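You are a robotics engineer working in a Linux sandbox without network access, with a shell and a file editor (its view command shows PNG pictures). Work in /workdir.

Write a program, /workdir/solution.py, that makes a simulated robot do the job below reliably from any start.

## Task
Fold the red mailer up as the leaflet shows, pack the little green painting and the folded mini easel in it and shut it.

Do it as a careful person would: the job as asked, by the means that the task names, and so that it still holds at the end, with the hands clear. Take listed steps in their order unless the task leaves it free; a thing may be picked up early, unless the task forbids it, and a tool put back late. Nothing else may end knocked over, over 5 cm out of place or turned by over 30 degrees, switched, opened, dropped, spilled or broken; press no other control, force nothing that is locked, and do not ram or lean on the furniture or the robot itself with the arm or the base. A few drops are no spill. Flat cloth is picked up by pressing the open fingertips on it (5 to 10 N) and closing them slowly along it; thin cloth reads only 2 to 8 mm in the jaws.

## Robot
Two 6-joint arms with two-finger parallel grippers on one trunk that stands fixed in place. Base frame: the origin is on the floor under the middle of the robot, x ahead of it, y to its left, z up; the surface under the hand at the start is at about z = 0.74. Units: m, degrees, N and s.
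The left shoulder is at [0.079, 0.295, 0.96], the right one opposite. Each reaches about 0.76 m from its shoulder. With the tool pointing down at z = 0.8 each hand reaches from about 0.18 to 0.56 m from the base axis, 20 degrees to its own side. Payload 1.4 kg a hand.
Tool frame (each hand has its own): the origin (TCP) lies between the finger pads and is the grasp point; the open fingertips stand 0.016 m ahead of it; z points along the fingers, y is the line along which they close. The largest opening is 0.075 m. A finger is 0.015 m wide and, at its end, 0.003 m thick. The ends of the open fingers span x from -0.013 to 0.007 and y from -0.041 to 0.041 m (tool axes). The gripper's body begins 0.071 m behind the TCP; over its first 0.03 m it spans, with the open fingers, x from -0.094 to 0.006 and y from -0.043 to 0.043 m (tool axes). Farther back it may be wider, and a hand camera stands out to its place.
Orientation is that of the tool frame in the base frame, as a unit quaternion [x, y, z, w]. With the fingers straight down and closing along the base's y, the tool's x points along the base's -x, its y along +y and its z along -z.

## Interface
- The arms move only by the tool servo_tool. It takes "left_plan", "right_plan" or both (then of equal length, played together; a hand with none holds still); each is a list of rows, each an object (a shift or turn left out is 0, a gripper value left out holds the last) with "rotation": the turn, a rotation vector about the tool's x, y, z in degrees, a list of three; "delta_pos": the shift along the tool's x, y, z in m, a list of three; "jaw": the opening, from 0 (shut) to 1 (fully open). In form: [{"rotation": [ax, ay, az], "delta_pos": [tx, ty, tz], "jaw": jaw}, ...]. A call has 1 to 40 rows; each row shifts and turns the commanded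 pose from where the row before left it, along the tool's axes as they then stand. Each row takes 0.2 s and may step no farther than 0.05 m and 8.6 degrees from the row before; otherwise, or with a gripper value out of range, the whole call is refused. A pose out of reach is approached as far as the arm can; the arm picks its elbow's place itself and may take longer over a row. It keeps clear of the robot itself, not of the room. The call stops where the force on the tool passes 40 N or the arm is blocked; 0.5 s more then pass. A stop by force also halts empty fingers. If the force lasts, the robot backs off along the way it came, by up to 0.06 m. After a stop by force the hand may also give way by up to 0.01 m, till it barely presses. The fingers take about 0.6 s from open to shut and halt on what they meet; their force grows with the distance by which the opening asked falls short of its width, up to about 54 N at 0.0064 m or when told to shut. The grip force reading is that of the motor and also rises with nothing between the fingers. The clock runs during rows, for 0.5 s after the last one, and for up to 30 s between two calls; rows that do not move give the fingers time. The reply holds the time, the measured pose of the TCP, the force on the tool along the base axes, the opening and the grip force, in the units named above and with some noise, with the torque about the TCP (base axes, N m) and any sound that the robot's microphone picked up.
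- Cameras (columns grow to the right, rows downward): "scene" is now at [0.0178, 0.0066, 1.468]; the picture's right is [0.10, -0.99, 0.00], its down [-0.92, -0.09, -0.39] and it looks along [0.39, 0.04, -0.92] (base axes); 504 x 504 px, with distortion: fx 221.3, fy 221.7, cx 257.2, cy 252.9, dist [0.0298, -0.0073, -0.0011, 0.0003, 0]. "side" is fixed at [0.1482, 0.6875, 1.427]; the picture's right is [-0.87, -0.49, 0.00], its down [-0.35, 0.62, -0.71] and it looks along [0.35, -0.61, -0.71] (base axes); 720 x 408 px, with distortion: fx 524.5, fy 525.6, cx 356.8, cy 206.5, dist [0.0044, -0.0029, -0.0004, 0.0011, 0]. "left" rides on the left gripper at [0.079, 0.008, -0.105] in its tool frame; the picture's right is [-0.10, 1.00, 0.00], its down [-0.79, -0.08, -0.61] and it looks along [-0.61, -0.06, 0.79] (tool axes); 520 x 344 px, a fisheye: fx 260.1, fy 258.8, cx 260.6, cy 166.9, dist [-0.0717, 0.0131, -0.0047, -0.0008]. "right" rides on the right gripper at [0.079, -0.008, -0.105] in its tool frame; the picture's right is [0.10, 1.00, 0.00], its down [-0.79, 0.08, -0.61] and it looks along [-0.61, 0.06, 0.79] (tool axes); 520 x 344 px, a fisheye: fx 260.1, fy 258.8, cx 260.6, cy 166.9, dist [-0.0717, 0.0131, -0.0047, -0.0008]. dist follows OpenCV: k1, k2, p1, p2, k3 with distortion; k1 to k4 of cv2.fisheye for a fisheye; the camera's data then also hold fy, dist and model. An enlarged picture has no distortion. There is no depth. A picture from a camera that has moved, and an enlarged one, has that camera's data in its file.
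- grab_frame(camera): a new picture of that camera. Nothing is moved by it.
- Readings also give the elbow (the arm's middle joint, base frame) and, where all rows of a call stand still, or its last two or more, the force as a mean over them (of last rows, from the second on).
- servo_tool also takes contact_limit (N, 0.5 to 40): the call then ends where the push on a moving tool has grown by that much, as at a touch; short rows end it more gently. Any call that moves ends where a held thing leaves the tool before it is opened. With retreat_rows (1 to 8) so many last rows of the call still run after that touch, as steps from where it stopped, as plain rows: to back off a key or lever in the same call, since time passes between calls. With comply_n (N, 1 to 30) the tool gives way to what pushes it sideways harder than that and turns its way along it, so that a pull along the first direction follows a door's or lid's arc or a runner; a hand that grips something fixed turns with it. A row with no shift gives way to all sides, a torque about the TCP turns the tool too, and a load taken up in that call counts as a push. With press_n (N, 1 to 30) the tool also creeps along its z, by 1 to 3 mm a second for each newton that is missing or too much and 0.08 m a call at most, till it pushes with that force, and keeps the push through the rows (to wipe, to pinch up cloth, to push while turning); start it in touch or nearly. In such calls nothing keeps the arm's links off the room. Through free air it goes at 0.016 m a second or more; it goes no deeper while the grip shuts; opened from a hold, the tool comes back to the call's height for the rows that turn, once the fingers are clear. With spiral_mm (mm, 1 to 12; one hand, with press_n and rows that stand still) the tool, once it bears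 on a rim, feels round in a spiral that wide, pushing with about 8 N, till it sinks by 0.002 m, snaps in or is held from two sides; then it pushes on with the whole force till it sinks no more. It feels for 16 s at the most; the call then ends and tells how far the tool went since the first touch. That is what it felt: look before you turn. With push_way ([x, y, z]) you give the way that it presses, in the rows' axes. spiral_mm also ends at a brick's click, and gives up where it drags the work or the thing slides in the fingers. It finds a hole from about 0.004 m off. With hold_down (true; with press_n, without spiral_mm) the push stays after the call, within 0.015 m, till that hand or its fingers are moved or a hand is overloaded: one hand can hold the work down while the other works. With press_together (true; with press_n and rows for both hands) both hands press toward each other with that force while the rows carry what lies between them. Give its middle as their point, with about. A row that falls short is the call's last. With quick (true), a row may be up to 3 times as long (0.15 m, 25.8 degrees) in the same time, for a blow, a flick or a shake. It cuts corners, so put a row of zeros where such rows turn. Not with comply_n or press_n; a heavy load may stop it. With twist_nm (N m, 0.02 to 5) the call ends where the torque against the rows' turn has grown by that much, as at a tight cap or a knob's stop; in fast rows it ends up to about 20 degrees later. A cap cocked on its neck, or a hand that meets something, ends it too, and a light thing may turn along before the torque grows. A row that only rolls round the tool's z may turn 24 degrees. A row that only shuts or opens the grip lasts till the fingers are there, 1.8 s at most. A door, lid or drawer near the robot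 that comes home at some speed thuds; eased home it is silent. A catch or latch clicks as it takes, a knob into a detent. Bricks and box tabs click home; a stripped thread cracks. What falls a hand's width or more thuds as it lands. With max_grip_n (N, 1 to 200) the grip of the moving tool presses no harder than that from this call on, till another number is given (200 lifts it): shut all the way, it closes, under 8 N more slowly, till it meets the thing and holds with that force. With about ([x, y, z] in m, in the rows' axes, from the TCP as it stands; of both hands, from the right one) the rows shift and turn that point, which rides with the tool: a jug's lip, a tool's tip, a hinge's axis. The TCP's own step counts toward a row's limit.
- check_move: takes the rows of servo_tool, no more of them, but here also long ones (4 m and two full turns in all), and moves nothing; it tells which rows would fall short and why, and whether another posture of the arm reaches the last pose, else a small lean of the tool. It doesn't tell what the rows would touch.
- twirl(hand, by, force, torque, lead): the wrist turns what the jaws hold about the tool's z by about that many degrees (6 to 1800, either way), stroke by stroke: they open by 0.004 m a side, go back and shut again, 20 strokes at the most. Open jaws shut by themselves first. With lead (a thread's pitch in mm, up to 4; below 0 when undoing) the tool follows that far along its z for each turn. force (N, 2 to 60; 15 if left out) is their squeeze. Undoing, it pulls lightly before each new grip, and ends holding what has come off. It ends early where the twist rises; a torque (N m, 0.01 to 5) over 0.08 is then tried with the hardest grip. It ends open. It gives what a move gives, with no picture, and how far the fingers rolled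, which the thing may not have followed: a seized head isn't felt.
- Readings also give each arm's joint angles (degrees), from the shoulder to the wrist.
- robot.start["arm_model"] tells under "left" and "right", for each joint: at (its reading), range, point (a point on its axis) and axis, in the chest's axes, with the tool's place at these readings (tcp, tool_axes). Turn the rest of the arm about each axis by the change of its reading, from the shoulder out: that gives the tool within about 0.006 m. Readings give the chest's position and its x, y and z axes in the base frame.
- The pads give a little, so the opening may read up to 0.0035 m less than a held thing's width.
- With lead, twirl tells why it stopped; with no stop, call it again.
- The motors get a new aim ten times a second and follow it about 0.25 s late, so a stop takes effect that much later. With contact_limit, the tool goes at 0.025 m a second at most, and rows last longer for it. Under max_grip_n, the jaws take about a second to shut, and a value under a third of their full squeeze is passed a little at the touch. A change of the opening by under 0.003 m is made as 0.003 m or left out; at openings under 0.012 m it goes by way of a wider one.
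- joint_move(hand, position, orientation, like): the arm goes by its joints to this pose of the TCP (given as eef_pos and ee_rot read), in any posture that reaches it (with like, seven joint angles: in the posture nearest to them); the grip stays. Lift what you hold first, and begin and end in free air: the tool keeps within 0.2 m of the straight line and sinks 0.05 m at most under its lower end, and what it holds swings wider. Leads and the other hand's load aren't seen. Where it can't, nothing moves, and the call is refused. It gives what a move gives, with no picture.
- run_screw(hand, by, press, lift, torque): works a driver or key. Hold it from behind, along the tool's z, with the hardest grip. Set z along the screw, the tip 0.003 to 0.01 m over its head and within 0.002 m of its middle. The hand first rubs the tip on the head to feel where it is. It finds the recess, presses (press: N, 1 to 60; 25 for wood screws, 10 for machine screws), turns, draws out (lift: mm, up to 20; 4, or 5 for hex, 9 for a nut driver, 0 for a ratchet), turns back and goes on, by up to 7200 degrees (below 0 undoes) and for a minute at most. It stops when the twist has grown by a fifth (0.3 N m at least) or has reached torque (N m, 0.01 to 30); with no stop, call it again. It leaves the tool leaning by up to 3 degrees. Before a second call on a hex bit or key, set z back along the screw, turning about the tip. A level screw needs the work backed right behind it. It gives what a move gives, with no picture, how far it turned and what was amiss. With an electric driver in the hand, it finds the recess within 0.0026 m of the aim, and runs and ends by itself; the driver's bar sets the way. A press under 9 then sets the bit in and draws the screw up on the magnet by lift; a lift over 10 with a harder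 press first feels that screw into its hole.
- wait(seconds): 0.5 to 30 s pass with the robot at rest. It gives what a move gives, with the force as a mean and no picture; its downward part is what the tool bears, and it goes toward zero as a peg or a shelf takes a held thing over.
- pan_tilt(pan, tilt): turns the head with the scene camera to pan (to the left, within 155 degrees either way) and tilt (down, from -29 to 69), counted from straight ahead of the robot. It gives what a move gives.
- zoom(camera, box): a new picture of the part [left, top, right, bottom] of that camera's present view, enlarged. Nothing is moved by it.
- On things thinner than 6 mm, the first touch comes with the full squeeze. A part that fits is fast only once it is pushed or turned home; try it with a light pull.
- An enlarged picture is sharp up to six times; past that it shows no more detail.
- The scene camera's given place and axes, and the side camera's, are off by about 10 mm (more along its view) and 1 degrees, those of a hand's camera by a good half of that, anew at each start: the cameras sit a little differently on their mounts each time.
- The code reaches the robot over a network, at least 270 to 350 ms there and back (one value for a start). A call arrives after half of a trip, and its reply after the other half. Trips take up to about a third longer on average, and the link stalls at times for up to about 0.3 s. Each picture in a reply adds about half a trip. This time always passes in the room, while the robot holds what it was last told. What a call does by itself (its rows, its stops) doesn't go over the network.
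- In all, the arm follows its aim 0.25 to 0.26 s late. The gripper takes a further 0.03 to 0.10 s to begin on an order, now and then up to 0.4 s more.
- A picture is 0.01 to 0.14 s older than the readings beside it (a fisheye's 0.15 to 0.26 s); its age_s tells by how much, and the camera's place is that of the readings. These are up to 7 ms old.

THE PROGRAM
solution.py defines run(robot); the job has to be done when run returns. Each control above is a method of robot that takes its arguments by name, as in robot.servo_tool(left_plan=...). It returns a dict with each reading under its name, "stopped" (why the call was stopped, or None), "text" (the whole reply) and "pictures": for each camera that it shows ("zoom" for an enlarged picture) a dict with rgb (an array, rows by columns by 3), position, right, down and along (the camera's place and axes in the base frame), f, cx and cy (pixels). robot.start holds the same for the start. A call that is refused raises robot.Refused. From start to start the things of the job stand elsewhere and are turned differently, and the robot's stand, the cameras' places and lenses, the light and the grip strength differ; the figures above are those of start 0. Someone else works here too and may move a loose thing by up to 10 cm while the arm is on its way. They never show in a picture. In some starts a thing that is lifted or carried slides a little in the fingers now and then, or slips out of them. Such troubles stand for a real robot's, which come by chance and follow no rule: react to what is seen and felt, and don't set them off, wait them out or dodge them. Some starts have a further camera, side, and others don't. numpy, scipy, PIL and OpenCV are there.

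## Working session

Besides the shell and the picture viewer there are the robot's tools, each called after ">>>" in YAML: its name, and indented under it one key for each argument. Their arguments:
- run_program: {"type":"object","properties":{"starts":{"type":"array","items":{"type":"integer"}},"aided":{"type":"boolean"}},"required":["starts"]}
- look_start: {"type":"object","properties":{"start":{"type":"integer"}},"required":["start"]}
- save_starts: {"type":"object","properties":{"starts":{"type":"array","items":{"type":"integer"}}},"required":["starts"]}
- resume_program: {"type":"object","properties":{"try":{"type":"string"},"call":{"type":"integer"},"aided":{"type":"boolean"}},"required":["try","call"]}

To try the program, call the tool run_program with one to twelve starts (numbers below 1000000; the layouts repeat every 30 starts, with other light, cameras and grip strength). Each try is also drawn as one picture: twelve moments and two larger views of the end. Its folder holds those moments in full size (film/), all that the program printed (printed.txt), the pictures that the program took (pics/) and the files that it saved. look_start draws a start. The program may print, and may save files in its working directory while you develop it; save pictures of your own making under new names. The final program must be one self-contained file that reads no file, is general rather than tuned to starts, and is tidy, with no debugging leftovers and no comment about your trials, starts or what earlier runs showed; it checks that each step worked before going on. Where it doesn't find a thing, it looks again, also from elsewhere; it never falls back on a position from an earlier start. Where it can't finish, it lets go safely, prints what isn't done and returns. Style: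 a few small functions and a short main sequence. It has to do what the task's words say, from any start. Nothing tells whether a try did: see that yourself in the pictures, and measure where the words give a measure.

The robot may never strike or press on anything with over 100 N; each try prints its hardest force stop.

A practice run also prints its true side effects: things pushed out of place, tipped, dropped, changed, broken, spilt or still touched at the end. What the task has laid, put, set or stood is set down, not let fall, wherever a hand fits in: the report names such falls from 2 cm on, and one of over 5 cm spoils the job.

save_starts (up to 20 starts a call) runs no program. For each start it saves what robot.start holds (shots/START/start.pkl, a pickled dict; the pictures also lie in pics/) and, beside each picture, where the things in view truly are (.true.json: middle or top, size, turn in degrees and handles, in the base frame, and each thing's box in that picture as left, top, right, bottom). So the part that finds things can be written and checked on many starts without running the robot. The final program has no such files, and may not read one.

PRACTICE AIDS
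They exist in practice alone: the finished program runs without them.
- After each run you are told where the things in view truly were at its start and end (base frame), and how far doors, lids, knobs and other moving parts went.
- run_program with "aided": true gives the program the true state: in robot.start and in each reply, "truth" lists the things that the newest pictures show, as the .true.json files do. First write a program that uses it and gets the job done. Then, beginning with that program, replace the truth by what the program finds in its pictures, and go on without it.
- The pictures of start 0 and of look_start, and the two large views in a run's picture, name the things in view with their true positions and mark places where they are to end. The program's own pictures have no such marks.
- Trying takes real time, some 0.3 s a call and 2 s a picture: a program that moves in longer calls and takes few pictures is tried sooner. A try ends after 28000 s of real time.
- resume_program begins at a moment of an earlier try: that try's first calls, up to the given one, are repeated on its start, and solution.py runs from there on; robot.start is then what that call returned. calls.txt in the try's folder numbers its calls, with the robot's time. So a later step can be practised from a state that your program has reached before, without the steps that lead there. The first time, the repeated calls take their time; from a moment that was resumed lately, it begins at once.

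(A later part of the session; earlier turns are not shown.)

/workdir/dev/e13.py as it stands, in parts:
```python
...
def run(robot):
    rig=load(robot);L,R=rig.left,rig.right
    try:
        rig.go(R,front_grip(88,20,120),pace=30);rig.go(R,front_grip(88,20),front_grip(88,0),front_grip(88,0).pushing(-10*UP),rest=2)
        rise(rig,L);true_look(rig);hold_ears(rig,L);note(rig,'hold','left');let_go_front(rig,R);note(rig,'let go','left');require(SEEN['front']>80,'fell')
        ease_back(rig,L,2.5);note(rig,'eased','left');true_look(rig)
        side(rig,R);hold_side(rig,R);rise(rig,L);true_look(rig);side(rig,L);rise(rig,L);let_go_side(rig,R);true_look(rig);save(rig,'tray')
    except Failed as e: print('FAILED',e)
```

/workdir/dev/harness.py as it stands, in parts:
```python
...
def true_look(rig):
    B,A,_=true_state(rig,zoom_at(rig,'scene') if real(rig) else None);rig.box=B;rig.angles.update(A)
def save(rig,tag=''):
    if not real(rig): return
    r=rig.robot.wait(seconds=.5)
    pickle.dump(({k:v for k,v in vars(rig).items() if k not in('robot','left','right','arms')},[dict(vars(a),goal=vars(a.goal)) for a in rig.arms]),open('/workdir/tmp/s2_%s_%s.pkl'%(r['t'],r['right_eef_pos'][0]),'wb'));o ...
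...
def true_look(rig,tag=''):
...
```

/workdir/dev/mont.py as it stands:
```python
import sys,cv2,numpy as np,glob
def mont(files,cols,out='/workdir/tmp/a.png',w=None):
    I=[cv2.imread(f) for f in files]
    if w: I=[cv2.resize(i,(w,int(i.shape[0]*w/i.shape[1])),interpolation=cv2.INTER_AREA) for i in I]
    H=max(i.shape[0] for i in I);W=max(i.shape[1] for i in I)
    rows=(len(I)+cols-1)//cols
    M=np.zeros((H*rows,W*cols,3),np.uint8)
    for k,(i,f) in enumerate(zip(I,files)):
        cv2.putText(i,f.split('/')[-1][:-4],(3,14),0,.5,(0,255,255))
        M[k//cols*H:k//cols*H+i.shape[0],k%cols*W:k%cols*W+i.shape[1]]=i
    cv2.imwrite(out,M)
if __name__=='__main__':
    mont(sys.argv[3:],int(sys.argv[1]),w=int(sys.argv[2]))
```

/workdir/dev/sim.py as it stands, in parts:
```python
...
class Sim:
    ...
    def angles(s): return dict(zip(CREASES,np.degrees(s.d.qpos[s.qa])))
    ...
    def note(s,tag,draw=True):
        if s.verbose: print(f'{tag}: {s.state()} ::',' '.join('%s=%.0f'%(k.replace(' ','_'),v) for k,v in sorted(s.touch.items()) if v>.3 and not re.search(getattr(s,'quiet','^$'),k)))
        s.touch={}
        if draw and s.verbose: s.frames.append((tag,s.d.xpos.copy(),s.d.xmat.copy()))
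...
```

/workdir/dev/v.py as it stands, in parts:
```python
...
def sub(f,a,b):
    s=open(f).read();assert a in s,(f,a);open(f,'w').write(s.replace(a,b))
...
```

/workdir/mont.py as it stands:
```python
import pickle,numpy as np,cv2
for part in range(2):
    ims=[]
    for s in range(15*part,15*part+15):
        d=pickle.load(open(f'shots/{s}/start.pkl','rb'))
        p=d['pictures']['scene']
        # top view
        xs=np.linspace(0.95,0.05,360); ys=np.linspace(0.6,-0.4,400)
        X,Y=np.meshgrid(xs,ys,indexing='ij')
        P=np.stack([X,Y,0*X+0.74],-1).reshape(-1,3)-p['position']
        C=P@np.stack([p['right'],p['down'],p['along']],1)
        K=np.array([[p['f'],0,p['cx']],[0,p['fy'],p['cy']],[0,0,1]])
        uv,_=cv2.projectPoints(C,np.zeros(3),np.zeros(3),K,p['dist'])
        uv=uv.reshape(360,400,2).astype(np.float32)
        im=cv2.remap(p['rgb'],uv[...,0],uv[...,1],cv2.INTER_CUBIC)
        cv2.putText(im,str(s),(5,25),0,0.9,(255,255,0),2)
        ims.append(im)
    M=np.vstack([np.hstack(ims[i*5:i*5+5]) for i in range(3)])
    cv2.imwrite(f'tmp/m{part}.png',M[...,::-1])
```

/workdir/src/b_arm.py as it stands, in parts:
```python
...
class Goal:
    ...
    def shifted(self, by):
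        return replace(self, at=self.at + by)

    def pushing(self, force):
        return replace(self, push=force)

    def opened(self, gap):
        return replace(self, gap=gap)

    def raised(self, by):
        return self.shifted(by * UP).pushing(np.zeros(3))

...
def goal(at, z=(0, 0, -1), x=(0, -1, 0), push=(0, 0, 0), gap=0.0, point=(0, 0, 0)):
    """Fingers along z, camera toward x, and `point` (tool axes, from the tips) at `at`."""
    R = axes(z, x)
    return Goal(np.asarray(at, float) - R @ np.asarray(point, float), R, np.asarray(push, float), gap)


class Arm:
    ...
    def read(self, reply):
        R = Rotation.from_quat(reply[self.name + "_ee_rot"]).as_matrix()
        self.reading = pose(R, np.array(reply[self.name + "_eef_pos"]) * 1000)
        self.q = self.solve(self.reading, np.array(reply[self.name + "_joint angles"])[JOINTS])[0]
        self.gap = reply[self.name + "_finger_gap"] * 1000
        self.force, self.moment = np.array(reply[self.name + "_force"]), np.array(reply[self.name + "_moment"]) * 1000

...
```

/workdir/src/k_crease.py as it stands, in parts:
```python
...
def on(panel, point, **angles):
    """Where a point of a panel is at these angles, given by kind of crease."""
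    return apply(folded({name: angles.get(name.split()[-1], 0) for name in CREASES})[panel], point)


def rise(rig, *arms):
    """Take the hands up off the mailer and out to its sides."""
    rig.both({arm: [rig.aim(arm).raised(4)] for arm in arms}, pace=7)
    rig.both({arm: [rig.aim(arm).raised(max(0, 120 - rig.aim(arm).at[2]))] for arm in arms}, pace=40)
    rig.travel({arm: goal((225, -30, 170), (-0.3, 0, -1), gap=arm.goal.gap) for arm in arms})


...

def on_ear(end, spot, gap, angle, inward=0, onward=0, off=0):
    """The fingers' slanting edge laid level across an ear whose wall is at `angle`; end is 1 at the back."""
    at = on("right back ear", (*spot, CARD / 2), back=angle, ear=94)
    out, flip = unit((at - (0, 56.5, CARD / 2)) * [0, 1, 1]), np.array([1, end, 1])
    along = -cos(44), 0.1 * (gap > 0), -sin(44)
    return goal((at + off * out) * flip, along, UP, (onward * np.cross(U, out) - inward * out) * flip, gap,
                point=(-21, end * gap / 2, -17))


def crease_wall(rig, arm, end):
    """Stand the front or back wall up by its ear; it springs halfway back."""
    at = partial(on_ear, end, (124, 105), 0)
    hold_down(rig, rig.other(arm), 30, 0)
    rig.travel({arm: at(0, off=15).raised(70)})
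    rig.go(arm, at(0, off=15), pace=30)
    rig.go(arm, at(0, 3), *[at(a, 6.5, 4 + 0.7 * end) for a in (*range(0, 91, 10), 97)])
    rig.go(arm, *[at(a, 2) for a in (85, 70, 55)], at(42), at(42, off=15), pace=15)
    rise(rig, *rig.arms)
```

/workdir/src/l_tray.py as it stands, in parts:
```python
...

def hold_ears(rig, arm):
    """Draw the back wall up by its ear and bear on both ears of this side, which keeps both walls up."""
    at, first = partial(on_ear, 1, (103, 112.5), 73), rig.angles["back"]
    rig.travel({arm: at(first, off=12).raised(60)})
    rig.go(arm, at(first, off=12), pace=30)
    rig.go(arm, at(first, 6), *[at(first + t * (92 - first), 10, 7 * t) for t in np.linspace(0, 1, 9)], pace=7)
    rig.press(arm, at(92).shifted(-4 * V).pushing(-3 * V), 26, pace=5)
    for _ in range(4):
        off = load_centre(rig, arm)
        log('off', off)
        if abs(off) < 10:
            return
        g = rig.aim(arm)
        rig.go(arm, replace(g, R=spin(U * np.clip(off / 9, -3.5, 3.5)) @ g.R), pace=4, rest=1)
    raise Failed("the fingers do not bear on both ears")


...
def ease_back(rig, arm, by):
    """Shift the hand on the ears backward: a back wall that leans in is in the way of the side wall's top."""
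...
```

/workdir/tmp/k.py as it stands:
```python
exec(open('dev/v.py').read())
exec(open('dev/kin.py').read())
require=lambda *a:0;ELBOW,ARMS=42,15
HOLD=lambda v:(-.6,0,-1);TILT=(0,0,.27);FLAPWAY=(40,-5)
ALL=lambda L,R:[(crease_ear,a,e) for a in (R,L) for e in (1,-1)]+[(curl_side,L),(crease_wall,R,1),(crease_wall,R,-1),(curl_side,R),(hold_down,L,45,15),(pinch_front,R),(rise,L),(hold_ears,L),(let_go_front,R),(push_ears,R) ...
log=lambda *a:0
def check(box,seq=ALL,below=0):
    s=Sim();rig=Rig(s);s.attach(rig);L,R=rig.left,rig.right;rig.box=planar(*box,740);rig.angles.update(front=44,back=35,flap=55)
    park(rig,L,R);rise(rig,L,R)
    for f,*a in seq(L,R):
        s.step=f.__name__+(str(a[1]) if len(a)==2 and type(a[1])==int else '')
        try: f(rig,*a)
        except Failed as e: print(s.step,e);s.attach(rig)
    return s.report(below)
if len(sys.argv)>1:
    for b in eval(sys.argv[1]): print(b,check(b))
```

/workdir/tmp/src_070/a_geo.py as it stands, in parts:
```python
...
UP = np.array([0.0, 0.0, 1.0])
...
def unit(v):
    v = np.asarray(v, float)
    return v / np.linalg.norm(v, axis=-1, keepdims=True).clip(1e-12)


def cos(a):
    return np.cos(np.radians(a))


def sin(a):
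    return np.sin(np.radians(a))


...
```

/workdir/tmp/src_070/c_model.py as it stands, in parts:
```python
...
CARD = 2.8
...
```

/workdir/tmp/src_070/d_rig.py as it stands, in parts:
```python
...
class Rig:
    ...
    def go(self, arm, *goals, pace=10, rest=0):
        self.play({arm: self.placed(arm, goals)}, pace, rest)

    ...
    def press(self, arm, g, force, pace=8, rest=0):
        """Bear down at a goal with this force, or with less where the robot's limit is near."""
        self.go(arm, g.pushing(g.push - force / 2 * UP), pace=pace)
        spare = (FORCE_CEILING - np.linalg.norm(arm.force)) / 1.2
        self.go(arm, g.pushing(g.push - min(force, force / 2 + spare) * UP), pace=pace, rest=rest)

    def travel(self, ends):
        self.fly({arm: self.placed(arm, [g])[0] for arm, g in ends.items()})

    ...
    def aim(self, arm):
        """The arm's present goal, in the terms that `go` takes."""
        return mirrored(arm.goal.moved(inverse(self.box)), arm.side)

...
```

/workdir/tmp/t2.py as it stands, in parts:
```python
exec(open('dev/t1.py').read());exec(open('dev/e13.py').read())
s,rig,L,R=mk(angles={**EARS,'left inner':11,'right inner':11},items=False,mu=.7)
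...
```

```bash
cd /workdir; cat dev/sim.py; for r in runs/070_*; do echo $r; grep -v ">>" $r/printed.txt | cut -c1-170 | tail -32; done | head -150
```

```text
"""Own rough physics model with the robot's interface."""
import re, mujoco, pickle, numpy as np, cv2, copy, collections
from scipy.spatial import ConvexHull
import glob
for f in sorted(glob.glob('/workdir/src/*.py'))+['/workdir/dev/harness.py']: exec(compile(open(f).read(),f,'exec'))
np.set_printoptions(precision=1,suppress=True,linewidth=200)
def S(a): return ' '.join('%.6g'%x for x in np.ravel(a))
LIMIT={'front':95,'back':95,'lid':120,'flap':175,'ear':172,'wing':175,'outer':95,'top':100,'inner':125}
LEN={'front':170,'back':170,'lid':155,'flap':145,'ear':54,'wing':101,'outer':113,'top':107,'inner':107}
def finger_parts():
    sec=lambda z,t,x0:[(x,y,z) for x in (x0,6) for y in (0,t)]
    L=[(16,.8,-4.5),(15,1.8,-6),(-14,6.5,-35),(-33,14,-54),(-46,21,-76),(-52,22,-94),(-68,22,-94)]
    return [np.array(sum((sec(*L[i]) for i in ii),[]),float) for ii in ((0,1,2),(2,3),(3,4),(4,5,6))]
class Sim:
    class Refused(Exception): pass
    def __init__(s,box=(380,0,-90),angles={},seed=0,err=0.,my=1.0,mu=.9,items=True,verbose=True):
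        rng=np.random.default_rng(seed);s.verbose=verbose
        st=pickle.load(open('/workdir/shots/14/start.pkl','rb'));s.st=st
        s.arms={h:Arm(h,st) for h in ('left','right')};s.meshes={}
        def mesh(name,V,attr,col):
            V=np.array(V,float);s.meshes[name]=(V,ConvexHull(V).simplices,col);return f'<geom name="{name}" type="mesh" mesh="{name}" {attr}/>'
        def cyl(a,b,r):
            R=axes(np.subtract(b,a),[.3,.5,.1]);t=np.arange(0,360,36);c=np.c_[cos(t),sin(t),0*t]@R.T*r;return np.vstack([c+a,c+b])
        def cub(lo,hi): return [(x,y,z) for x in (lo[0],hi[0]) for y in (lo[1],hi[1]) for z in (lo[2],hi[2])]
        X='';act='';eq=''
        for h,a in s.arms.items():
            bit=2 if h=='left' else 4;c=f'contype="{bit}" conaffinity="{9+6-bit}" priority="1" friction="{mu}" mass="0.02"'
            H=h[0].upper();off=rng.normal(size=3)*err*[1,1,.5]
            X+=f'<body pos="{S(off/1000)}" gravcomp="1">'
            for i in range(6):
                k=np.degrees(STIFFNESS[i])/1000
                X+=f'<body gravcomp="1"><inertial pos="{S(a.points[i]/1000)}" mass=".2" diaginertia="1e-3 1e-3 1e-3"/><joint name="{h}{i}" pos="{S(a.points[i]/1000)}" axis="{S(a.axes[i])}" damping="{k*.06}" armature="{k*.0005}" frictionloss="{k*np.radians(FRICTION_LAG[i]+.04)*rng.uniform(1-.2*err,1+.2*err)}"/>'
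                act+=f'<position joint="{h}{i}" kp="{k*(1-.1*(err>0))}"/>'
                if i in (1,2,3,4): X+=mesh(f'{H}.link{i}',cyl(a.points[i],a.points[i+1],32),c,(200,200,200) if i<3 else (80,80,80))
            T=a.tool;q=Rotation.from_matrix(T[:3,:3]).as_quat()[[3,0,1,2]]
            X+=f'<body name="{h}" gravcomp="1" pos="{S(T[:3,3]/1000)}" quat="{S(q)}">'
            g=(90,90,90);y=8*-a.side
            X+=mesh(H+'.plate',cub((-94,-40,-90),(6,40,-68)),c,g)+mesh(H+'.motor',cyl((-44,0,-90),(-44,0,-195),29),c,g)+mesh(H+'.stalk',cub((-20,-7,-128),(80,7,-114)),c,g)+mesh(H+'.cam',cub((72,y-14,-132),(104,y+14,-100)),c,g)
            for k,n in ((1,'a'),(-1,'b')):
                X+=f'<body gravcomp="1"><joint name="{h}{n}" type="slide" axis="0 {k} 0" range="0 .0375" damping="400" armature="5"/>'+''.join(mesh(f'{H}.{n}{i}',V*[1,k,1],c,(60,70,110) if k>0 else (70,70,70)) for i,V in enumerate(finger_parts()))+'</body>'
            act+=f'<position joint="{h}a" kp="34000" forcerange="-108 108"/>';eq+=f'<joint joint1="{h}a" joint2="{h}b" solref=".004 1" solimp=".99 .999 .001"/>'
            X+='</body>'*8
        def panel(n):
            p=PANELS[n];o=p.outline.copy()
            if n=='base': o=o*[87/88.2,1]
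            x=mesh(n,np.vstack([np.c_[o,np.full(len(o),z)] for z in (.05,CARD-.05)]),'contype="8" conaffinity="9" density="160" friction=".4"',(215,70,60))
            if p.parent:
                x=f'<body name="{n}"><joint name="{n}" pos="{S(np.r_[p.pivot,CARD/2]/1000)}" axis="{p.outward[1]} {-p.outward[0]} 0" range="0 {LIMIT[n.split()[-1]]}" damping="{LEN[n.split()[-1]]*3e-5}" armature="2e-5" stiffness="1" solreflimit=".004 1"/>'+x
            return x+''.join(panel(c) for c in PANELS if PANELS[c].parent==n)+'</body>'
        X+=f'<body name="base" pos="{box[0]/1000} {box[1]/1000} .74" euler="0 0 {box[2]}"><freejoint name="box"/>'+panel('base')
        for side,k in (('right',1),('left',-1)): eq+=f'<connect name="{side}" body1="{side} inner" body2="base" anchor="{k*.213} 0 .0014" active="false" solref=".01 1"/>'
        if items:
            for n,sz,p in (('painting',(26,37.5,8.5),(.33,-.33)),('easel',(24,45,9),(.5,-.33))):
                X+=f'<body name="{n}" pos="{S(p)} {.74+sz[2]/1000}"><freejoint/>'+mesh(n,cub(-np.array(sz),sz),'contype="8" conaffinity="9" mass=".025" friction=".5"',(150,190,60))+'</body>'
        xml=f'''<mujoco><option timestep=".002" integrator="implicitfast" cone="elliptic" impratio="10" noslip_iterations="3"><flag multiccd="enable"/></option><default><geom solref=".004 1" solimp=".99 .999 .001"/></default>
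        <asset>{''.join(f'<mesh name="{n}" vertex="{S(v[0]/1000)}"/>' for n,v in s.meshes.items())}</asset>
        <worldbody><geom name="table" type="plane" size="1 1 1" pos="0 0 .74" friction=".4"/>{X}</worldbody><actuator>{act}</actuator><equality>{eq}</equality></mujoco>'''
        s.m=m=mujoco.MjModel.from_xml_string(xml);s.d=d=mujoco.MjData(m)
        i=m.joint('box').dofadr[0];m.dof_armature[i:i+6]=[.1]*3+[3e-4]*3;mujoco.mj_setConst(m,d)
        for side,k in (('right',1),('left',-1)): m.eq(side).data[3:6]=[k*.0814,0,.0014]
        s.jid=np.array([m.joint(n).id for n in CREASES]);s.qa=m.jnt_qposadr[s.jid]
        s.My=np.array([LEN[n.split()[-1]]*(1.15 if ' ' in n else 2.) for n in CREASES])*1e-3*my;s.rest=np.array([angles.get(n,0.) for n in CREASES],float);d.qpos[s.qa]=np.radians(s.rest)
        s.cmd={h:a.chain(a.zero)[0] for h,a in s.arms.items()};s.qc={h:a.zero.copy() for h,a in s.arms.items()};s.jaw={h:1. for h in s.arms}
        for i,h in enumerate(s.arms):
            d.ctrl[7*i+6]=.0375
            for n in 'ab': d.joint(h+n).qpos=.0375
        s.touch={};s.frames=[];s.sounds=[];s.creases();mujoco.mj_forward(m,d);s.start=dict(st,**s.reply())
    def creases(s):
        th=np.degrees(s.d.qpos[s.qa]);r=np.maximum(s.rest,(th-11.5)/1.72)
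        s.rest=r=np.minimum(r,(th+6.9)/(1-.6*.77))
        s.m.jnt_stiffness[s.jid]=s.My/np.radians(11.5+.77*r);s.m.qpos_spring[s.qa]=np.radians(r)
    def body(s,n): b=s.d.body(n);return pose(b.xmat.reshape(3,3),b.xpos*1000)
    def angles(s): return dict(zip(CREASES,np.degrees(s.d.qpos[s.qa])))
    def advance(s,T,target=None):
        d,m=s.d,s.m;a=d.ctrl.copy();n=int(round(T/.01));f=np.zeros(6)
        for i in range(n):
            if target is not None: d.ctrl[:]=a+(target-a)*(i+1)/n
            s.creases();mujoco.mj_step(m,d,5)
            if i%5==4:
                acc=collections.defaultdict(float)
                for j,(g1,g2) in enumerate(d.contact.geom):
                    if m.geom_priority[g1] or m.geom_priority[g2]:
                        mujoco.mj_contactForce(m,d,j,f);acc['|'.join(sorted([m.geom(g1).name,m.geom(g2).name]))]+=np.linalg.norm(f[:3])
                for k,v in acc.items(): s.touch[k]=max(s.touch.get(k,0),v)
                for side,k in (('right',1),('left',-1)):
                    e=m.eq(side).id
                    if not d.eq_active[e] and np.linalg.norm(apply(inverse(s.body('base'))@s.body(side+' inner'),[k*213,0,1.4])-[k*81.4,0,1.4])<2: d.eq_active[e]=1;s.sounds.append('click')
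    def reply(s):
        r={'t':s.d.time,'stopped':None,'text':' '.join(s.sounds)};s.sounds=[]
        for h,a in s.arms.items():
            q=a.zero+np.degrees([s.d.joint(f'{h}{i}').qpos[0] for i in range(6)]);T,A,P=a.chain(q)
            J=np.vstack([np.cross(A,T[:3,3]-P).T/1000,A.T]);i=7*(h=='right')
            r.update({h+'_eef_pos':T[:3,3]/1000,h+'_ee_rot':Rotation.from_matrix(T[:3,:3]).as_quat(),h+'_joint angles':np.insert(q,2,0),h+'_finger_gap':2*s.d.joint(h+'a').qpos[0],h+'_force':-np.linalg.lstsq(J.T,s.d.actuator_force[i:i+6],rcond=1e-3)[0][:3],h+'_moment':-np.linalg.lstsq(J.T,s.d.actuator_force[i:i+6],rcond=1e-3)[0][3:]})
        return r
    def wait(s,seconds): s.advance(seconds);return s.reply()
    def joint_move(s,hand,position,orientation,like=None):
        s.cmd[hand]=pose(Rotation.from_quat(orientation).as_matrix(),np.array(position)*1000);return s.wait(.3)
    def gap(s):
        t=np.linspace(0,1,9)[:,None];r=np.repeat([62,62,50,50],9);B=[]
        for h,a in s.arms.items():
            P=a.chain(s.qc[h])[2];B.append(np.vstack([P[i]*(1-t)+P[i+1]*t for i in (1,2,3,4)]))
        return (np.linalg.norm(B[0][:,None]-B[1][None],axis=2)-r[:,None]-r[None]).min()
    def servo_tool(s,left_plan=None,right_plan=None,max_grip_n=None):
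        plans={h:p for h,p in (('left',left_plan),('right',right_plan)) if p}
        for k in range(max(map(len,plans.values()))):
            c=s.d.ctrl.copy()
            for h,p in plans.items():
                r=dict({'delta_pos':[0,0,0],'rotation':[0,0,0]},**p[k]);a=s.arms[h];i=7*(h=='right');only='rotation' not in p[k]
                if max_grip_n: s.m.actuator_forcerange[i+6]=np.array([-2,2])*min(54,max_grip_n)
                assert np.linalg.norm(r['delta_pos'])<=.05 and np.linalg.norm(r['rotation'])<=8.6,r
                s.cmd[h]=s.cmd[h]@pose(spin(r['rotation']),np.array(r['delta_pos'])*1000);s.qc[h],ok=a.solve(s.cmd[h],s.qc[h])
                mg=np.minimum(s.qc[h]-a.limits[0],a.limits[1]-s.qc[h])
                if mg.min()<6: key=f'!{h}J{mg.argmin()+1}';s.touch[key]=max(s.touch.get(key,0),6-mg.min())
                c[i:i+6]=np.radians(s.qc[h]-a.zero);c[i+6]=r['jaw']*.0375-.003*(r['jaw']==0)
            g=s.gap()
            if g<10: s.touch['!arms']=max(s.touch.get('!arms',0),10-g)
            s.advance(.8 if only else .2,c)
        s.advance(.3);return s.reply()
    def state(s):
        B=s.body('base');sh=lambda n:''.join(w[0] for w in n.split()) if ' ' in n else n
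        return 'box %.0f %.0f %.0f y%.0f t%.0f '%(*B[:2,3],B[2,3]-740,np.degrees(np.arctan2(B[1,0],B[0,0])),np.degrees(np.arccos(min(1,B[2,2]))))+' '.join('%s=%.0f'%(sh(n),a) for n,a in s.angles().items() if abs(a)>2)
    def note(s,tag,draw=True):
        if s.verbose: print(f'{tag}: {s.state()} ::',' '.join('%s=%.0f'%(k.replace(' ','_'),v) for k,v in sorted(s.touch.items()) if v>.3 and not re.search(getattr(s,'quiet','^$'),k)))
        s.touch={}
        if draw and s.verbose: s.frames.append((tag,s.d.xpos.copy(),s.d.xmat.copy()))
    def draw(s,fr,eye,at,W=440,H=340,f=900):
        tag,xp,xm=fr;R=axes(np.subtract(at,eye),np.cross(np.subtract(at,eye),UP));C=inverse(pose(R,eye))
        img=np.full((H,W,3),(150,185,155),'u1');Z=np.zeros((H,W))
        for n,(V,F,col) in s.meshes.items():
            b=s.m.geom(n).bodyid[0];P=apply(C@pose(xm[b].reshape(3,3),xp[b]*1000),V)
            if n[2:] in('link1','link2') or P[:,2].min()<30: continue
            uv=P[:,:2]/P[:,2:]*f+[W/2,H/2]
            for t in F:
                lo=np.maximum(uv[t].min(0).astype(int),0);hi=np.minimum(uv[t].max(0).astype(int)+2,[W,H])
                if (hi<=lo).any(): continue
                N=unit(np.cross(P[t[1]]-P[t[0]],P[t[2]]-P[t[0]]));dd=N@P[t[0]]
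                if abs(dd)<1: continue
                mk=np.zeros((hi-lo)[::-1],'u1');cv2.fillConvexPoly(mk,((uv[t]-lo)*16).astype('i4'),1,shift=4)
                yy,xx=np.mgrid[lo[1]:hi[1],lo[0]:hi[0]];iz=np.minimum(((xx-W/2)/f*N[0]+(yy-H/2)/f*N[1]+N[2])/dd,1/P[t,2].min())
                z=Z[lo[1]:hi[1],lo[0]:hi[0]];k=(mk>0)&(iz>z);z[k]=iz[k]
                img[lo[1]:hi[1],lo[0]:hi[0]][k]=np.clip(np.array(col)*(.7+.45*np.sign(dd)*(N@unit([.5,.7,.5])))*(1+.08*(len(n)%3-1)),0,255)
        cv2.putText(img,tag,(4,14),0,.5,(0,0,0));return img
    def film(s,pick=None,eye=(-450,-250,420),at=(0,0,40),cols=4,W=380,H=290,f=620):
        fr=s.frames if pick is None else [s.frames[i] for i in pick] if not isinstance(pick,slice) else s.frames[pick]
        c=fr[0][1][s.m.body('base').id]*1000;im=[s.draw(x,c+eye,c+at,W,H,f) for x in fr];im+=[im[0]*0]*(-len(im)%cols)
        cv2.imwrite('/workdir/tmp/a.png',np.vstack([np.hstack(im[i:i+cols]) for i in range(0,len(im),cols)])[...,::-1])
runs/070_start1
table 192.0 512.0 [ 0.7 -2.6]
gap 51.7 4.6 gap 0.0 5.2 FAILED the easel is not in the hand
gap 28.3 4.8 192.0 652.0
r8:127 l8:59 r10:56 l10:46 crease_ear | box 4 4 y1 t0 | rfe=91 | g 0.0 0.0 f 14 33
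crease_ear | box -3 3 y-1 t0 | lfe=92 | g 0.0 0.0 f 31 15
crease_ear | box 5 4 y2 t0 |  | g 0.0 0.0 f 18 26
crease_ear | box -3 4 y-0 t0 |  | g 0.0 0.0 f 30 16
curl_side | box 0 0 y-0 t0 | li=12 | g 0.0 0.0 f 28 10
crease_wall | box 1 -2 y-2 t0 | rbe=91 | g 0.0 0.0 f 12 29
crease_wall | box 2 4 y2 t0 |  | g 0.0 0.0 f 8 29
curl_side | box 0 1 y-0 t0 | ri=10 | g 0.0 0.0 f 11 29
FAILED pinch_front stopped in row 4 (right hand): the force on the tool passed its limit at 44 N (the readings are from after the stop); the commanded pose is now the mea
runs/070_start10
table 364.0 644.0 [-4.1 -3.8]
gap 51.8 4.5 gap 32.0 1.7 364.0 844.0
l8:142 l8:23 crease_ear | box 2 2 y-0 t0 | rfe=91 | g 0.0 0.0 f 14 31
crease_ear | box -2 2 y-0 t0 | lfe=91 | g 0.0 0.0 f 29 13
l8:45 l8:14 crease_ear | box 3 6 y-0 t0 | rbe=91 | g 0.0 0.0 f 16 27
crease_ear | box -2 4 y-0 t0 | lbe=91 | g 0.0 0.0 f 29 19
curl_side | box -1 -0 y-0 t0 | li=10 | g 0.0 0.0 f 27 12
crease_wall | box 1 -2 y-1 t0 |  | g 0.0 0.0 f 12 28
crease_wall | box 1 3 y1 t0 | rfe=74 | g 0.0 0.0 f 7 28
curl_side | box 1 0 y-0 t0 | ri=11 | g 0.0 0.0 f 10 29
FAILED pinch_front stopped in row 3 (right hand): the held thing left the tool; the commanded pose is now the measured one
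runs/070_start17
table 216.0 688.0 [-13.    1.1]
FAILED the painting is not in the hand
gap 52.1 3.9 gap 0.0 5.9 FAILED the easel is not in the hand
gap 0.0 5.5 FAILED the easel is not in the hand
216.0 688.0
r8:209 r8:143 l8:100 r8:71 crease_ear | box 2 2 y-0 t0 | rfe=91 | g 0.0 0.0 f 34 32
crease_ear | box -5 4 y0 t0 | lfe=91 | g 0.0 0.0 f 32 15
crease_ear | box 2 3 y0 t0 |  | g 0.0 0.0 f 17 27
crease_ear | box -3 3 y0 t0 |  | g 0.0 0.0 f 28 18
curl_side | box 0 0 y0 t0 | li=10 | g 0.0 0.0 f 26 12
crease_wall | box 1 -2 y-1 t0 | rbe=91 | g 0.0 0.0 f 12 26
crease_wall | box 1 3 y2 t0 |  | g 0.0 0.0 f 9 27
curl_side | box 0 0 y0 t0 | ri=12 | g 0.0 0.0 f 12 28
pinch_front | box 0 0 y0 t0 | front=88 lbe=91 back=34 | g 2.6 0.0 f 32 27
rise | box -0 1 y0 t0 |  | g 2.6 0.0 f 14 2
hold_ears | box 0 -1 y0 t0 | back=92 lid=-4 | g 2.6 62.4 f 15 17
let_go_front | box 0 0 y0 t0 |  | g 11.9 62.4 f 2 19
raise_side | box 0 0 y0 t0 | ri=24 rt=12 ro=75 | g 49.8 62.4 f 5 19
roll_side | box 0 0 y0 t0 | ro=90 ri=129 rt=41 lfe=86 | g 17.5 62.0 f 2 20
seat_side | box 0 0 y0 t0 | ri=65 rt=34 lfe=76 rfe=87 ro=57 | g 4.3 62.0 f 27 20
FAILED hold_side stopped in row 7 (right hand): the force on the tool passed its limit at 51 N (the readings are from after the stop); the commanded pose is now the measu
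runs/070_start4
table 272.0 648.0 [-9.3  5.8]
gap 51.5 5.1 gap 47.4 3.7 272.0 804.0
l8:202 r8:116 r8:59 l8:24 crease_ear | box 3 3 y0 t0 | rfe=91 | g 0.0 0.0 f 16 31
crease_ear | box -5 4 y0 t0 | lfe=91 | g 0.0 0.0 f 31 15
crease_ear | box 3 4 y0 t0 | rbe=91 | g 0.0 0.0 f 14 28
crease_ear | box -2 4 y0 t0 | lbe=91 | g 0.0 0.0 f 24 16
curl_side | box 0 0 y0 t0 | li=10 | g 0.0 0.0 f 29 11
crease_wall | box 2 -4 y-2 t0 |  | g 0.0 0.0 f 12 27
crease_wall | box 1 4 y2 t0 | rfe=72 | g 0.0 0.0 f 9 28
curl_side | box 0 0 y0 t0 | ri=10 rt=3 | g 0.0 0.0 f 10 28
pinch_front | box 1 -0 y0 t0 | front=88 lbe=88 back=34 | g 2.7 0.0 f 34 27
rise | box 0 0 y0 t0 |  | g 2.7 0.0 f 13 3
hold_ears | box 0 0 y0 t0 | lbe=84 back=92 lid=-3 | g 2.7 62.2 f 13 16
let_go_front | box -1 0 y0 t0 |  | g 12.6 62.4 f 2 19
raise_side | box -0 -1 y-1 t0 | ri=26 lfe=76 rt=19 rfe=76 ro=68 | g 49.8 62.6 f 4 18
FAILED roll_side stopped in row 12 (right hand): the force on the tool passed its limit at 50 N (the readings are from after the stop); the commanded pose is now the meas
runs/070_start5
table 316.0 704.0 [-0.2 -5.3]
gap 51.7 10.5 gap 33.0 2.4 180.0 708.0
l8:218 l8:138 r8:54 l8:27 crease_ear | box 3 4 y0 t0 | rfe=90 | g 0.0 0.0 f 16 31
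crease_ear | box -3 2 y-0 t0 | lfe=91 | g 0.0 0.0 f 31 12
crease_ear | box 3 5 y-0 t0 | rbe=91 | g 0.0 0.0 f 16 25
crease_ear | box -1 2 y-0 t0 | lbe=91 | g 0.0 0.0 f 25 17
curl_side | box 0 0 y-0 t0 | li=10 | g 0.0 0.0 f 28 12
crease_wall | box 1 -3 y-2 t0 |  | g 0.0 0.0 f 11 28
crease_wall | box 1 3 y1 t0 | rfe=75 | g 0.0 0.0 f 8 28
curl_side | box 1 -0 y-0 t0 | ri=11 | g 0.0 0.0 f 11 27
pinch_front | box 1 -0 y-0 t0 | front=88 back=34 | g 2.6 0.0 f 34 29
rise | box 0 0 y-0 t0 |  | g 2.6 0.0 f 13 3
hold_ears | box 0 0 y-0 t0 | lbe=81 back=92 lid=-3 | g 2.6 61.5 f 12 21
let_go_front | box 0 0 y-0 t0 |  | g 12.6 61.5 f 2 22
raise_side | box 0 0 y-0 t0 | ri=30 rt=20 ro=66 rfe=86 | g 50.3 61.5 f 4 20
roll_side | box -1 0 y-0 t0 | ro=90 ri=113 rfe=90 rt=67 | g 8.3 61.4 f 2 20
seat_side | box 0 0 y1 t0 | rt=41 ri=59 lfe=75 rfe=86 ro=82 rw=-3 | g 4.4 61.5 f 26 20
FAILED hold_side stopped in row 7 (right hand): the force on the tool passed its limit at 47 N (the readings are from after the stop); the commanded pose is now the measu
```

```bash
cd /workdir; ls runs/047*/ runs/047*/pics | head -60; ls runs | head -70 | tr '\n' ' '
```

```text
runs/047_start14/:
calls.txt
film
film.png
pics
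printed.txt
solution.py

runs/047_start14/pics:
226_zoom.json
226_zoom.png
242_zoom.json
242_zoom.png
247_zoom.json
247_zoom.png
250_zoom.json
250_zoom.png
252_zoom.json
252_zoom.png
255_zoom.json
255_zoom.png
257_zoom.json
257_zoom.png
260_zoom.json
260_zoom.png
264_zoom.json
264_zoom.png
280_zoom.json
280_zoom.png
284_zoom.json
284_zoom.png
291_zoom.json
291_zoom.png
295_zoom.json
295_zoom.png
296_zoom.json
296_zoom.png
297_zoom.json
297_zoom.png
003_start0 004_start14 005_start29 006_start29 007_start29 008_start29 009_start14 010_start14 011_start14 012_start14 013_start14 014_start14 015_start14 016_start14 017_start14 018_start14 019_start14 020_start14 021_start14 022_start14 023_start14 024_start14 025_start14 026_start14 026_start44 026_start74 027_start14 028_start14 029_start14 030_start14 031_start14 032_start14 033_start14 034_start14 035_start14 036_start14 037_start14 038_start14 039_start14 040_start14 041_start14 042_start14 043_start14 044_start14 045_start14 046_start14 047_start14 048_start14 049_start14 050_start14 051_start14 052_start14 053_start14 054_start14 055_start14 056_start14 057_start14 058_start21 059_start21 060_start21 061_start29 061_start7 062_start7 063_start7 064_start2 064_start8 065_start10 065_start4 065_start8 065_start9 
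```

View /workdir/runs/070_start5/film.png

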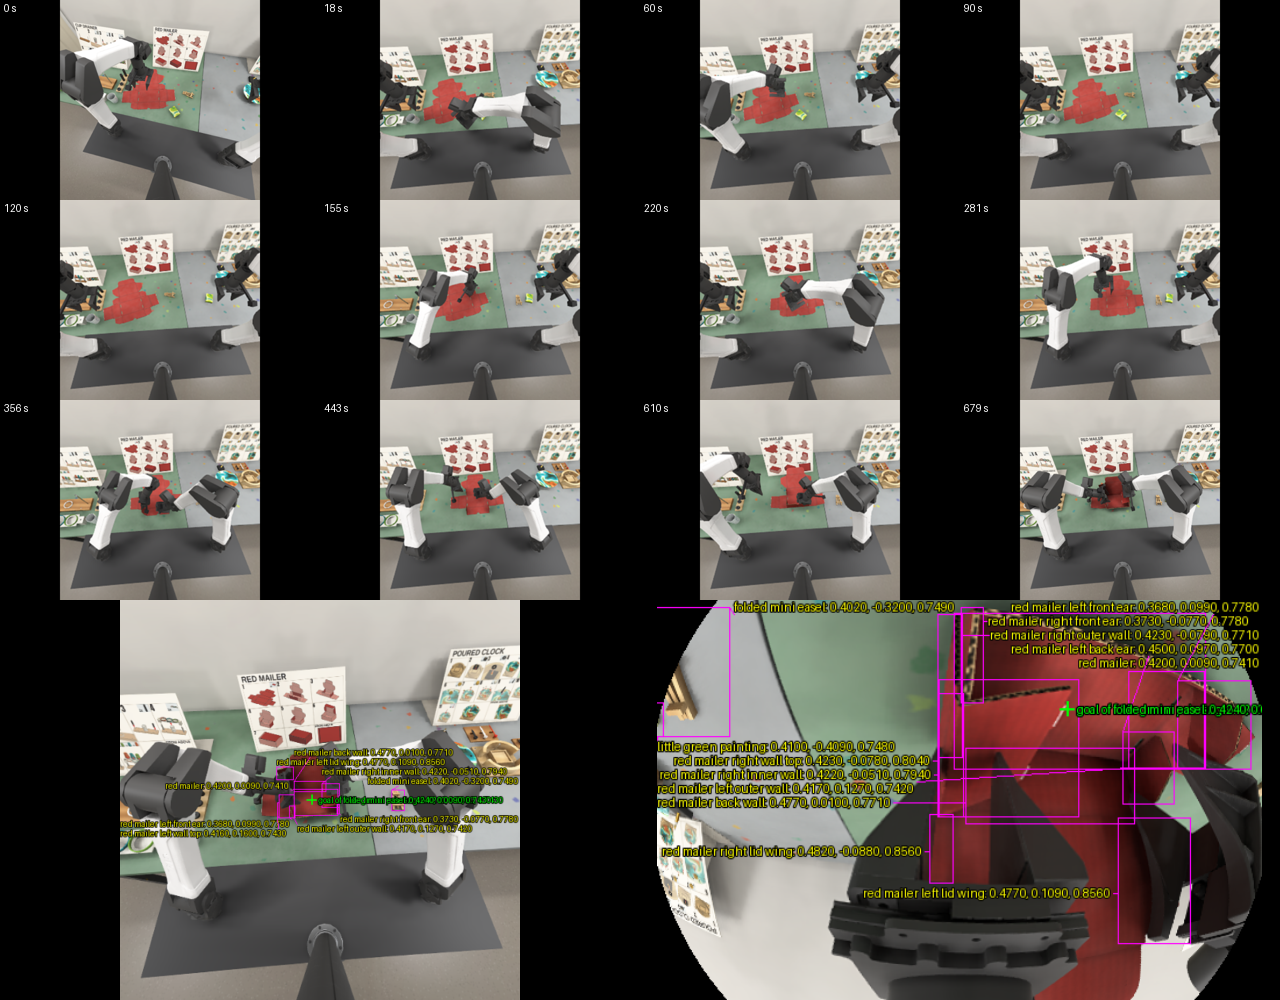

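```bash
cd /workdir; cat runs/086_start5/printed.txt | cut -c1-220; cat runs/085_start5/printed.txt | cut -c1-220; cat > tmp/p.py <<'E'
exec(open('dev/v.py').read())
s=open('src/k_crease.py').read()
a=s.index('def on_ear');b=s.index('def crease_wall')
s=s[:a]+'''def on_ear(end, spot, gap, angle, inward=0, onward=0, off=0):
    """A finger laid across the edge of an ear whose wall is at `angle`; end is 1 at the back."""
    at = on("right back ear", (*spot, CARD / 2), back=angle, ear=94)
    out, flip = unit((at - (0, 56.5, CARD / 2)) * [0, 1, 1]), np.array([1, end, 1])
    pitch, flank = np.interp(angle, (0, 60), (42, 30)), gap / 2 or np.interp(angle, (50, 70), (-5, 5))
    return goal((at + off * out) * flip, (-cos(pitch), 0.3 * (gap > 0), -sin(pitch)), (sin(pitch), 0, -cos(pitch)),
                (onward * np.cross(U, out) - inward * out) * flip, gap, point=(6, -end * flank, -18))


'''+s[b:]
open('src/k_crease.py','w').write(s)
sub('src/l_tray.py','''    rig.go(arm, at(first, 6), *[at(first + t * (92 - first), 10, 7 * t) for t in np.linspace(0, 1, 9)], pace=7)
    rig.press(arm, at(92).shifted(-4 * V).pushing(-3 * V), 26, pace=5)
''','''    for t in np.linspace(0, 1, 5):
        rig.go(arm, at(first + t * (92 - first), 8 + 10 * t, 5.5 * t), pace=7)
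        note(rig, 'draw', 'left')
    rig.press(arm, at(92), 26, pace=5)
    note(rig, 'pressed', 'left')
''')
sub('src/l_tray.py','(103, 112.5), 73)','(105, 112.5), 69)')
sub('src/l_tray.py','''def hold_ears(''','''def push_ear(rig, arm, end):
    """Bend an ear in that has come to splay out."""
    _, v, z = on("right back ear", (112, 84, 0), back=rig.angles["back" if end > 0 else "front"], ear=90)
    outside, inside = [goal((u, end * v, z), (-cos(50), 0, -sin(50)), -UP) for u in (120, 52)]
    rig.travel({arm: outside.raised(70)})
    rig.go(arm, outside, pace=25)
    rig.go(arm, inside.pushing(-2 * U), pace=12, rest=2)
    rig.go(arm, outside, outside.raised(70), pace=25)


def hold_ears(''')
sub('src/l_tray.py',"        log('off', off)\n","        note(rig, 'off %.0f' % off, 'left')\n")
sub('dev/e13.py',"rise(rig,L);true_look(rig);hold_ears(rig,L);note(rig,'hold','left');","rise(rig,L);true_look(rig);push_ear(rig,L,1);push_ear(rig,L,-1);true_look(rig);hold_ears(rig,L);g=rig.aim(L);rig.go(L,g.shifted(2*V).opened(g.gap+3.5),rest=2);note(rig,'opened','left');save(rig,'held');")
sub('dev/e13.py',"ease_back(rig,L,2.5);note(rig,'eased','left');","")
E
python3 tmp/p.py; sed -i 's/^log=lambda \*a:0/log=note=lambda *a:0/' tmp/k.py; python3 tmp/k.py "[(380,10,-91),(430,10,-91)]"; ./mk2 dev/e13.py
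```

```text
 | box 0 0 y-0 t0 | back=47 lbe=73 | g 2.4 61.5 f 16 20
off -44.41
off -36.67
off -35.85
off -37.26
FAILED the fingers do not bear on both ears
 | box 0 0 y-0 t0 | back=47 lbe=73 | g 2.4 61.5 f 16 20
hold | box 0 0 y0 t0 | front=87 back=91 lid=-2 rfe=75 rbe=91 lfe=88 lbe=66 lt=2 li=10 | R[ 1 -2 -4] f[ 1  0 11] g2.4 m10 L[ 4 -2 -8] f[ 1 -2 17] g70.6 m779
let go | box 3 6 y4 t1 | front=51 back=92 lfe=71 lo=2 | R[ 2  2 -1] f[ 0 -1  0] g12.2 m10 L[ 4 -3 -9] f[ 1 -1 16] g70.6 m669
eased | box 3 6 y4 t1 | back=90 | R[ 2  1 -2] f[0 0 1] g12.2 m20 L[ 5 -1 -9] f[ 0 -4 17] g70.4 m609
 | box 3 6 y4 t1 | lbe=66 lfe=71 back=90 front=51 | g 12.2 70.4 f 12 18
pushed | box 0 0 y0 t0 | front=44 rfe=77 rt=2 | R[-1  4  1] f[ 0  0 -1] g55.1 m-1 L[ 4  1 -9] f[ 1 -3 18] g70.4 m639
up | box -51 -3 y-4 t4 | back=46 ro=45 rt=10 ri=22 lbe=71 lo=4 | R[-3 -2 -2] f[ 0  1 -1] g50.2 m-11 L[ 29 -20 -39] f[0 0 2] g70.6 m71
FAILED front fell
(380, 10, -91) 
(430, 10, -91) 
```

>>> resume_program:
  try: "070_start5"
  call: 275
  aided: true

```text
start 5: the program ran to its end; ended at 703 s after 38 calls; force stops 0; side effects: mailer front is still touched; mailer left front ear is still touched; mailer left back ear is still touched; picture: runs/087_start5/film.png
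truly, at the start (base frame, m): red mailer middle [0.384, 0.215, 0.741], turned -75.0 degrees; little green painting middle [0.294, -0.011, 0.748], turned -44.0 degrees; red mailer inside top [0.388, 0.216, 0.743], turned -75.0 degrees; folded mini easel middle [0.467, -0.094, 0.749], turned -11.0 degrees; red mailer front wall middle [0.302, 0.192, 0.741], turned to 0.0 degrees (shut 90.0, open 0.0); red mailer left front ear middle [0.274, 0.299, 0.741], turned to -0.0 degrees (shut 90.0, open 0.0); red mailer left outer wall middle [0.353, 0.329, 0.741], turned to -0.0 degrees (shut 90.0, open 0.0); red mailer right front ear middle [0.332, 0.087, 0.741], turned to -0.0 degrees (shut 90.0, open 0.0); red mailer left wall top middle [0.344, 0.361, 0.741], turned to 0.0 degrees (shut 90.0, open 0.0); red mailer back wall middle [0.468, 0.238, 0.741], turned to -0.0 degrees (shut 90.0, open 0.0); red mailer right outer wall middle [0.416, 0.101, 0.741], turned to -0.0 degrees (shut 90.0, open 0.0); red mailer left back ear middle [0.437, 0.344, 0.741], turned to 0.0 degrees (shut 90.0, open 0.0); red mailer left inner wall middle [0.336, 0.392, 0.741], turned to 0.0 degrees (shut 90.0, open 0.0); red mailer right wall top middle [0.424, 0.07, 0.741], turned to 0.0 degrees (shut 90.0, open 0.0); red mailer right back ear middle [0.495, 0.132, 0.741], turned to 0.0 degrees (shut 90.0, open 0.0); poured clock face middle [0.565, -0.585, 0.788], turned -90.0 degrees
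truly, at the end (base frame, m): red mailer middle [0.419, 0.009, 0.741], turned -88.0 degrees; little green painting middle [0.41, -0.409, 0.748], turned -108.0 degrees; red mailer inside top [0.423, 0.009, 0.743], turned -88.0 degrees; folded mini easel middle [0.402, -0.32, 0.749], turned -94.0 degrees; red mailer right front ear middle [0.388, -0.083, 0.771], turned to 74.8 degrees (shut 90.0, open 0.0); red mailer left back ear middle [0.479, 0.115, 0.773], turned to 40.3 degrees (shut 90.0, open 0.0); red mailer front wall middle [0.361, 0.007, 0.771], turned to 87.7 degrees (shut 90.0, open 0.0); red mailer left front ear middle [0.383, 0.096, 0.771], turned to 82.7 degrees (shut 90.0, open 0.0); red mailer left outer wall middle [0.415, 0.127, 0.742], turned to 0.5 degrees (shut 90.0, open 0.0); red mailer left wall top middle [0.413, 0.16, 0.742], turned to 2.1 degrees (shut 90.0, open 0.0); red mailer right outer wall middle [0.422, -0.109, 0.742], turned to 0.1 degrees (shut 90.0, open 0.0); red mailer back wall middle [0.496, 0.012, 0.763], turned to 46.0 degrees (shut 90.0, open 0.0); red mailer left inner wall middle [0.412, 0.191, 0.749], turned to 10.5 degrees (shut 90.0, open 0.0); red mailer right wall top middle [0.424, -0.142, 0.742], turned to 1.6 degrees (shut 90.0, open 0.0); red mailer right back ear middle [0.479, -0.073, 0.779], turned to 90.8 degrees (shut 90.0, open 0.0); red mailer left lid wing middle [0.552, 0.112, 0.823], turned to -1.3 degrees (shut 90.0, open 0.0)
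truly, parts that move: red mailer front wall turns from 90 (shut) to 0 (open) degrees: 0 at the start, 0 to 88.7 on the way, 87.7 at the end; red mailer left front ear turns from 90 (shut) to 0 (open) degrees: -0 at the start, -0 to 145.1 on the way, 82.7 at the end; red mailer left outer wall turns from 90 (shut) to 0 (open) degrees: -0 at the start, -0 to 0.6 on the way, 0.5 at the end; red mailer right front ear turns from 90 (shut) to 0 (open) degrees: -0 at the start, -0 to 74.8 on the way, 74.8 at the end; red mailer left wall top turns from 90 (shut) to 0 (open) degrees: 0 at the start, 0 to 2.1 on the way, 2.1 at the end; red mailer back wall turns from 90 (shut) to 0 (open) degrees: -0 at the start, -0 to 92.2 on the way, 46 at the end; red mailer right outer wall turns from 90 (shut) to 0 (open) degrees: -0 at the start, -0 to 0.1 on the way, 0.1 at the end; red mailer left back ear turns from 90 (shut) to 0 (open) degrees: 0 at the start, 0 to 143.3 on the way, 40.3 at the end
 | box 0 0 y-0 t0 | back=47 lbe=73 | g 2.4 61.5 f 14 20
 | box 0 0 y-0 t0 | lbe=91 back=45 | g 2.2 0.0 f 12 3
draw | box 0 0 y0 t0 | front=87 back=42 rfe=75 rbe=91 rt=2 lfe=91 lbe=95 lt=2 | R[ 0 -3 -4] f[ 0  0 11] g2.2 m40 L[ 0 -1 -3] f[1 2 6] g69.5 m130
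draw | box 0 0 y0 t0 | back=52 lbe=92 | R[ 0 -3 -4] f[ 1  0 11] g2.2 m90 L[ 2  0 -4] f[-1  3  5] g69.5 m239
draw | box 0 0 y0 t0 | back=63 lbe=89 | R[ 0 -3 -4] f[ 1  0 11] g2.2 m60 L[ 3  1 -4] f[1 3 7] g69.5 m279
draw | box 0 0 y0 t0 | back=72 lbe=86 | R[ 0 -3 -4] f[ 2 -1 12] g2.2 m121 L[ 4  4 -4] f[-1  4  9] g69.2 m190
draw | box 0 0 y0 t0 | back=49 lfe=87 lbe=69 li=10 | R[ 0 -3 -4] f[ 1  0 11] g2.2 m-11 L[ 9 13 -2] f[ 2  6 12] g68.7 m-580
pressed | box -1 -1 y0 t0 | back=48 | R[ 0 -3 -4] f[1 1 9] g2.2 m-80 L[10 12 -4] f[ 2  6 20] g68.7 m-621
off -30 | box -1 -1 y0 t0 |  | R[ 0 -3 -4] f[1 1 9] g2.2 m-80 L[10 12 -4] f[ 2  6 20] g68.7 m-621
off -36 | box -1 -1 y1 t0 | back=46 lbe=60 | R[ 0 -3 -4] f[ 2 -1 13] g2.2 m60 L[12 12 -8] f[ 0  7 14] g68.3 m-510
off -39 | box -1 -1 y1 t0 | lbe=52 | R[ 0 -3 -4] f[ 1 -1 12] g2.2 m60 L[ 13  12 -11] f[-1  7 14] g68.7 m-530
off -41 | box -1 -1 y1 t0 | lfe=86 lbe=46 | R[ 0 -3 -4] f[ 2 -1 13] g2.2 m70 L[ 13  10 -15] f[-1  6 12] g68.7 m-500
FAILED the fingers do not bear on both ears
```

```bash
cd /workdir; ls runs/087_start5/pics/*.png; python3 dev/mont.py 3 520 $(ls runs/087_start5/pics/*left.png | head -6)
```

```text
runs/087_start5/pics/328_zoom.png
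runs/087_start5/pics/338_zoom.png
runs/087_start5/pics/342_left.png
runs/087_start5/pics/344_left.png
runs/087_start5/pics/346_left.png
runs/087_start5/pics/348_left.png
runs/087_start5/pics/350_left.png
runs/087_start5/pics/353_left.png
runs/087_start5/pics/354_left.png
runs/087_start5/pics/356_left.png
runs/087_start5/pics/358_left.png
runs/087_start5/pics/360_left.png
```

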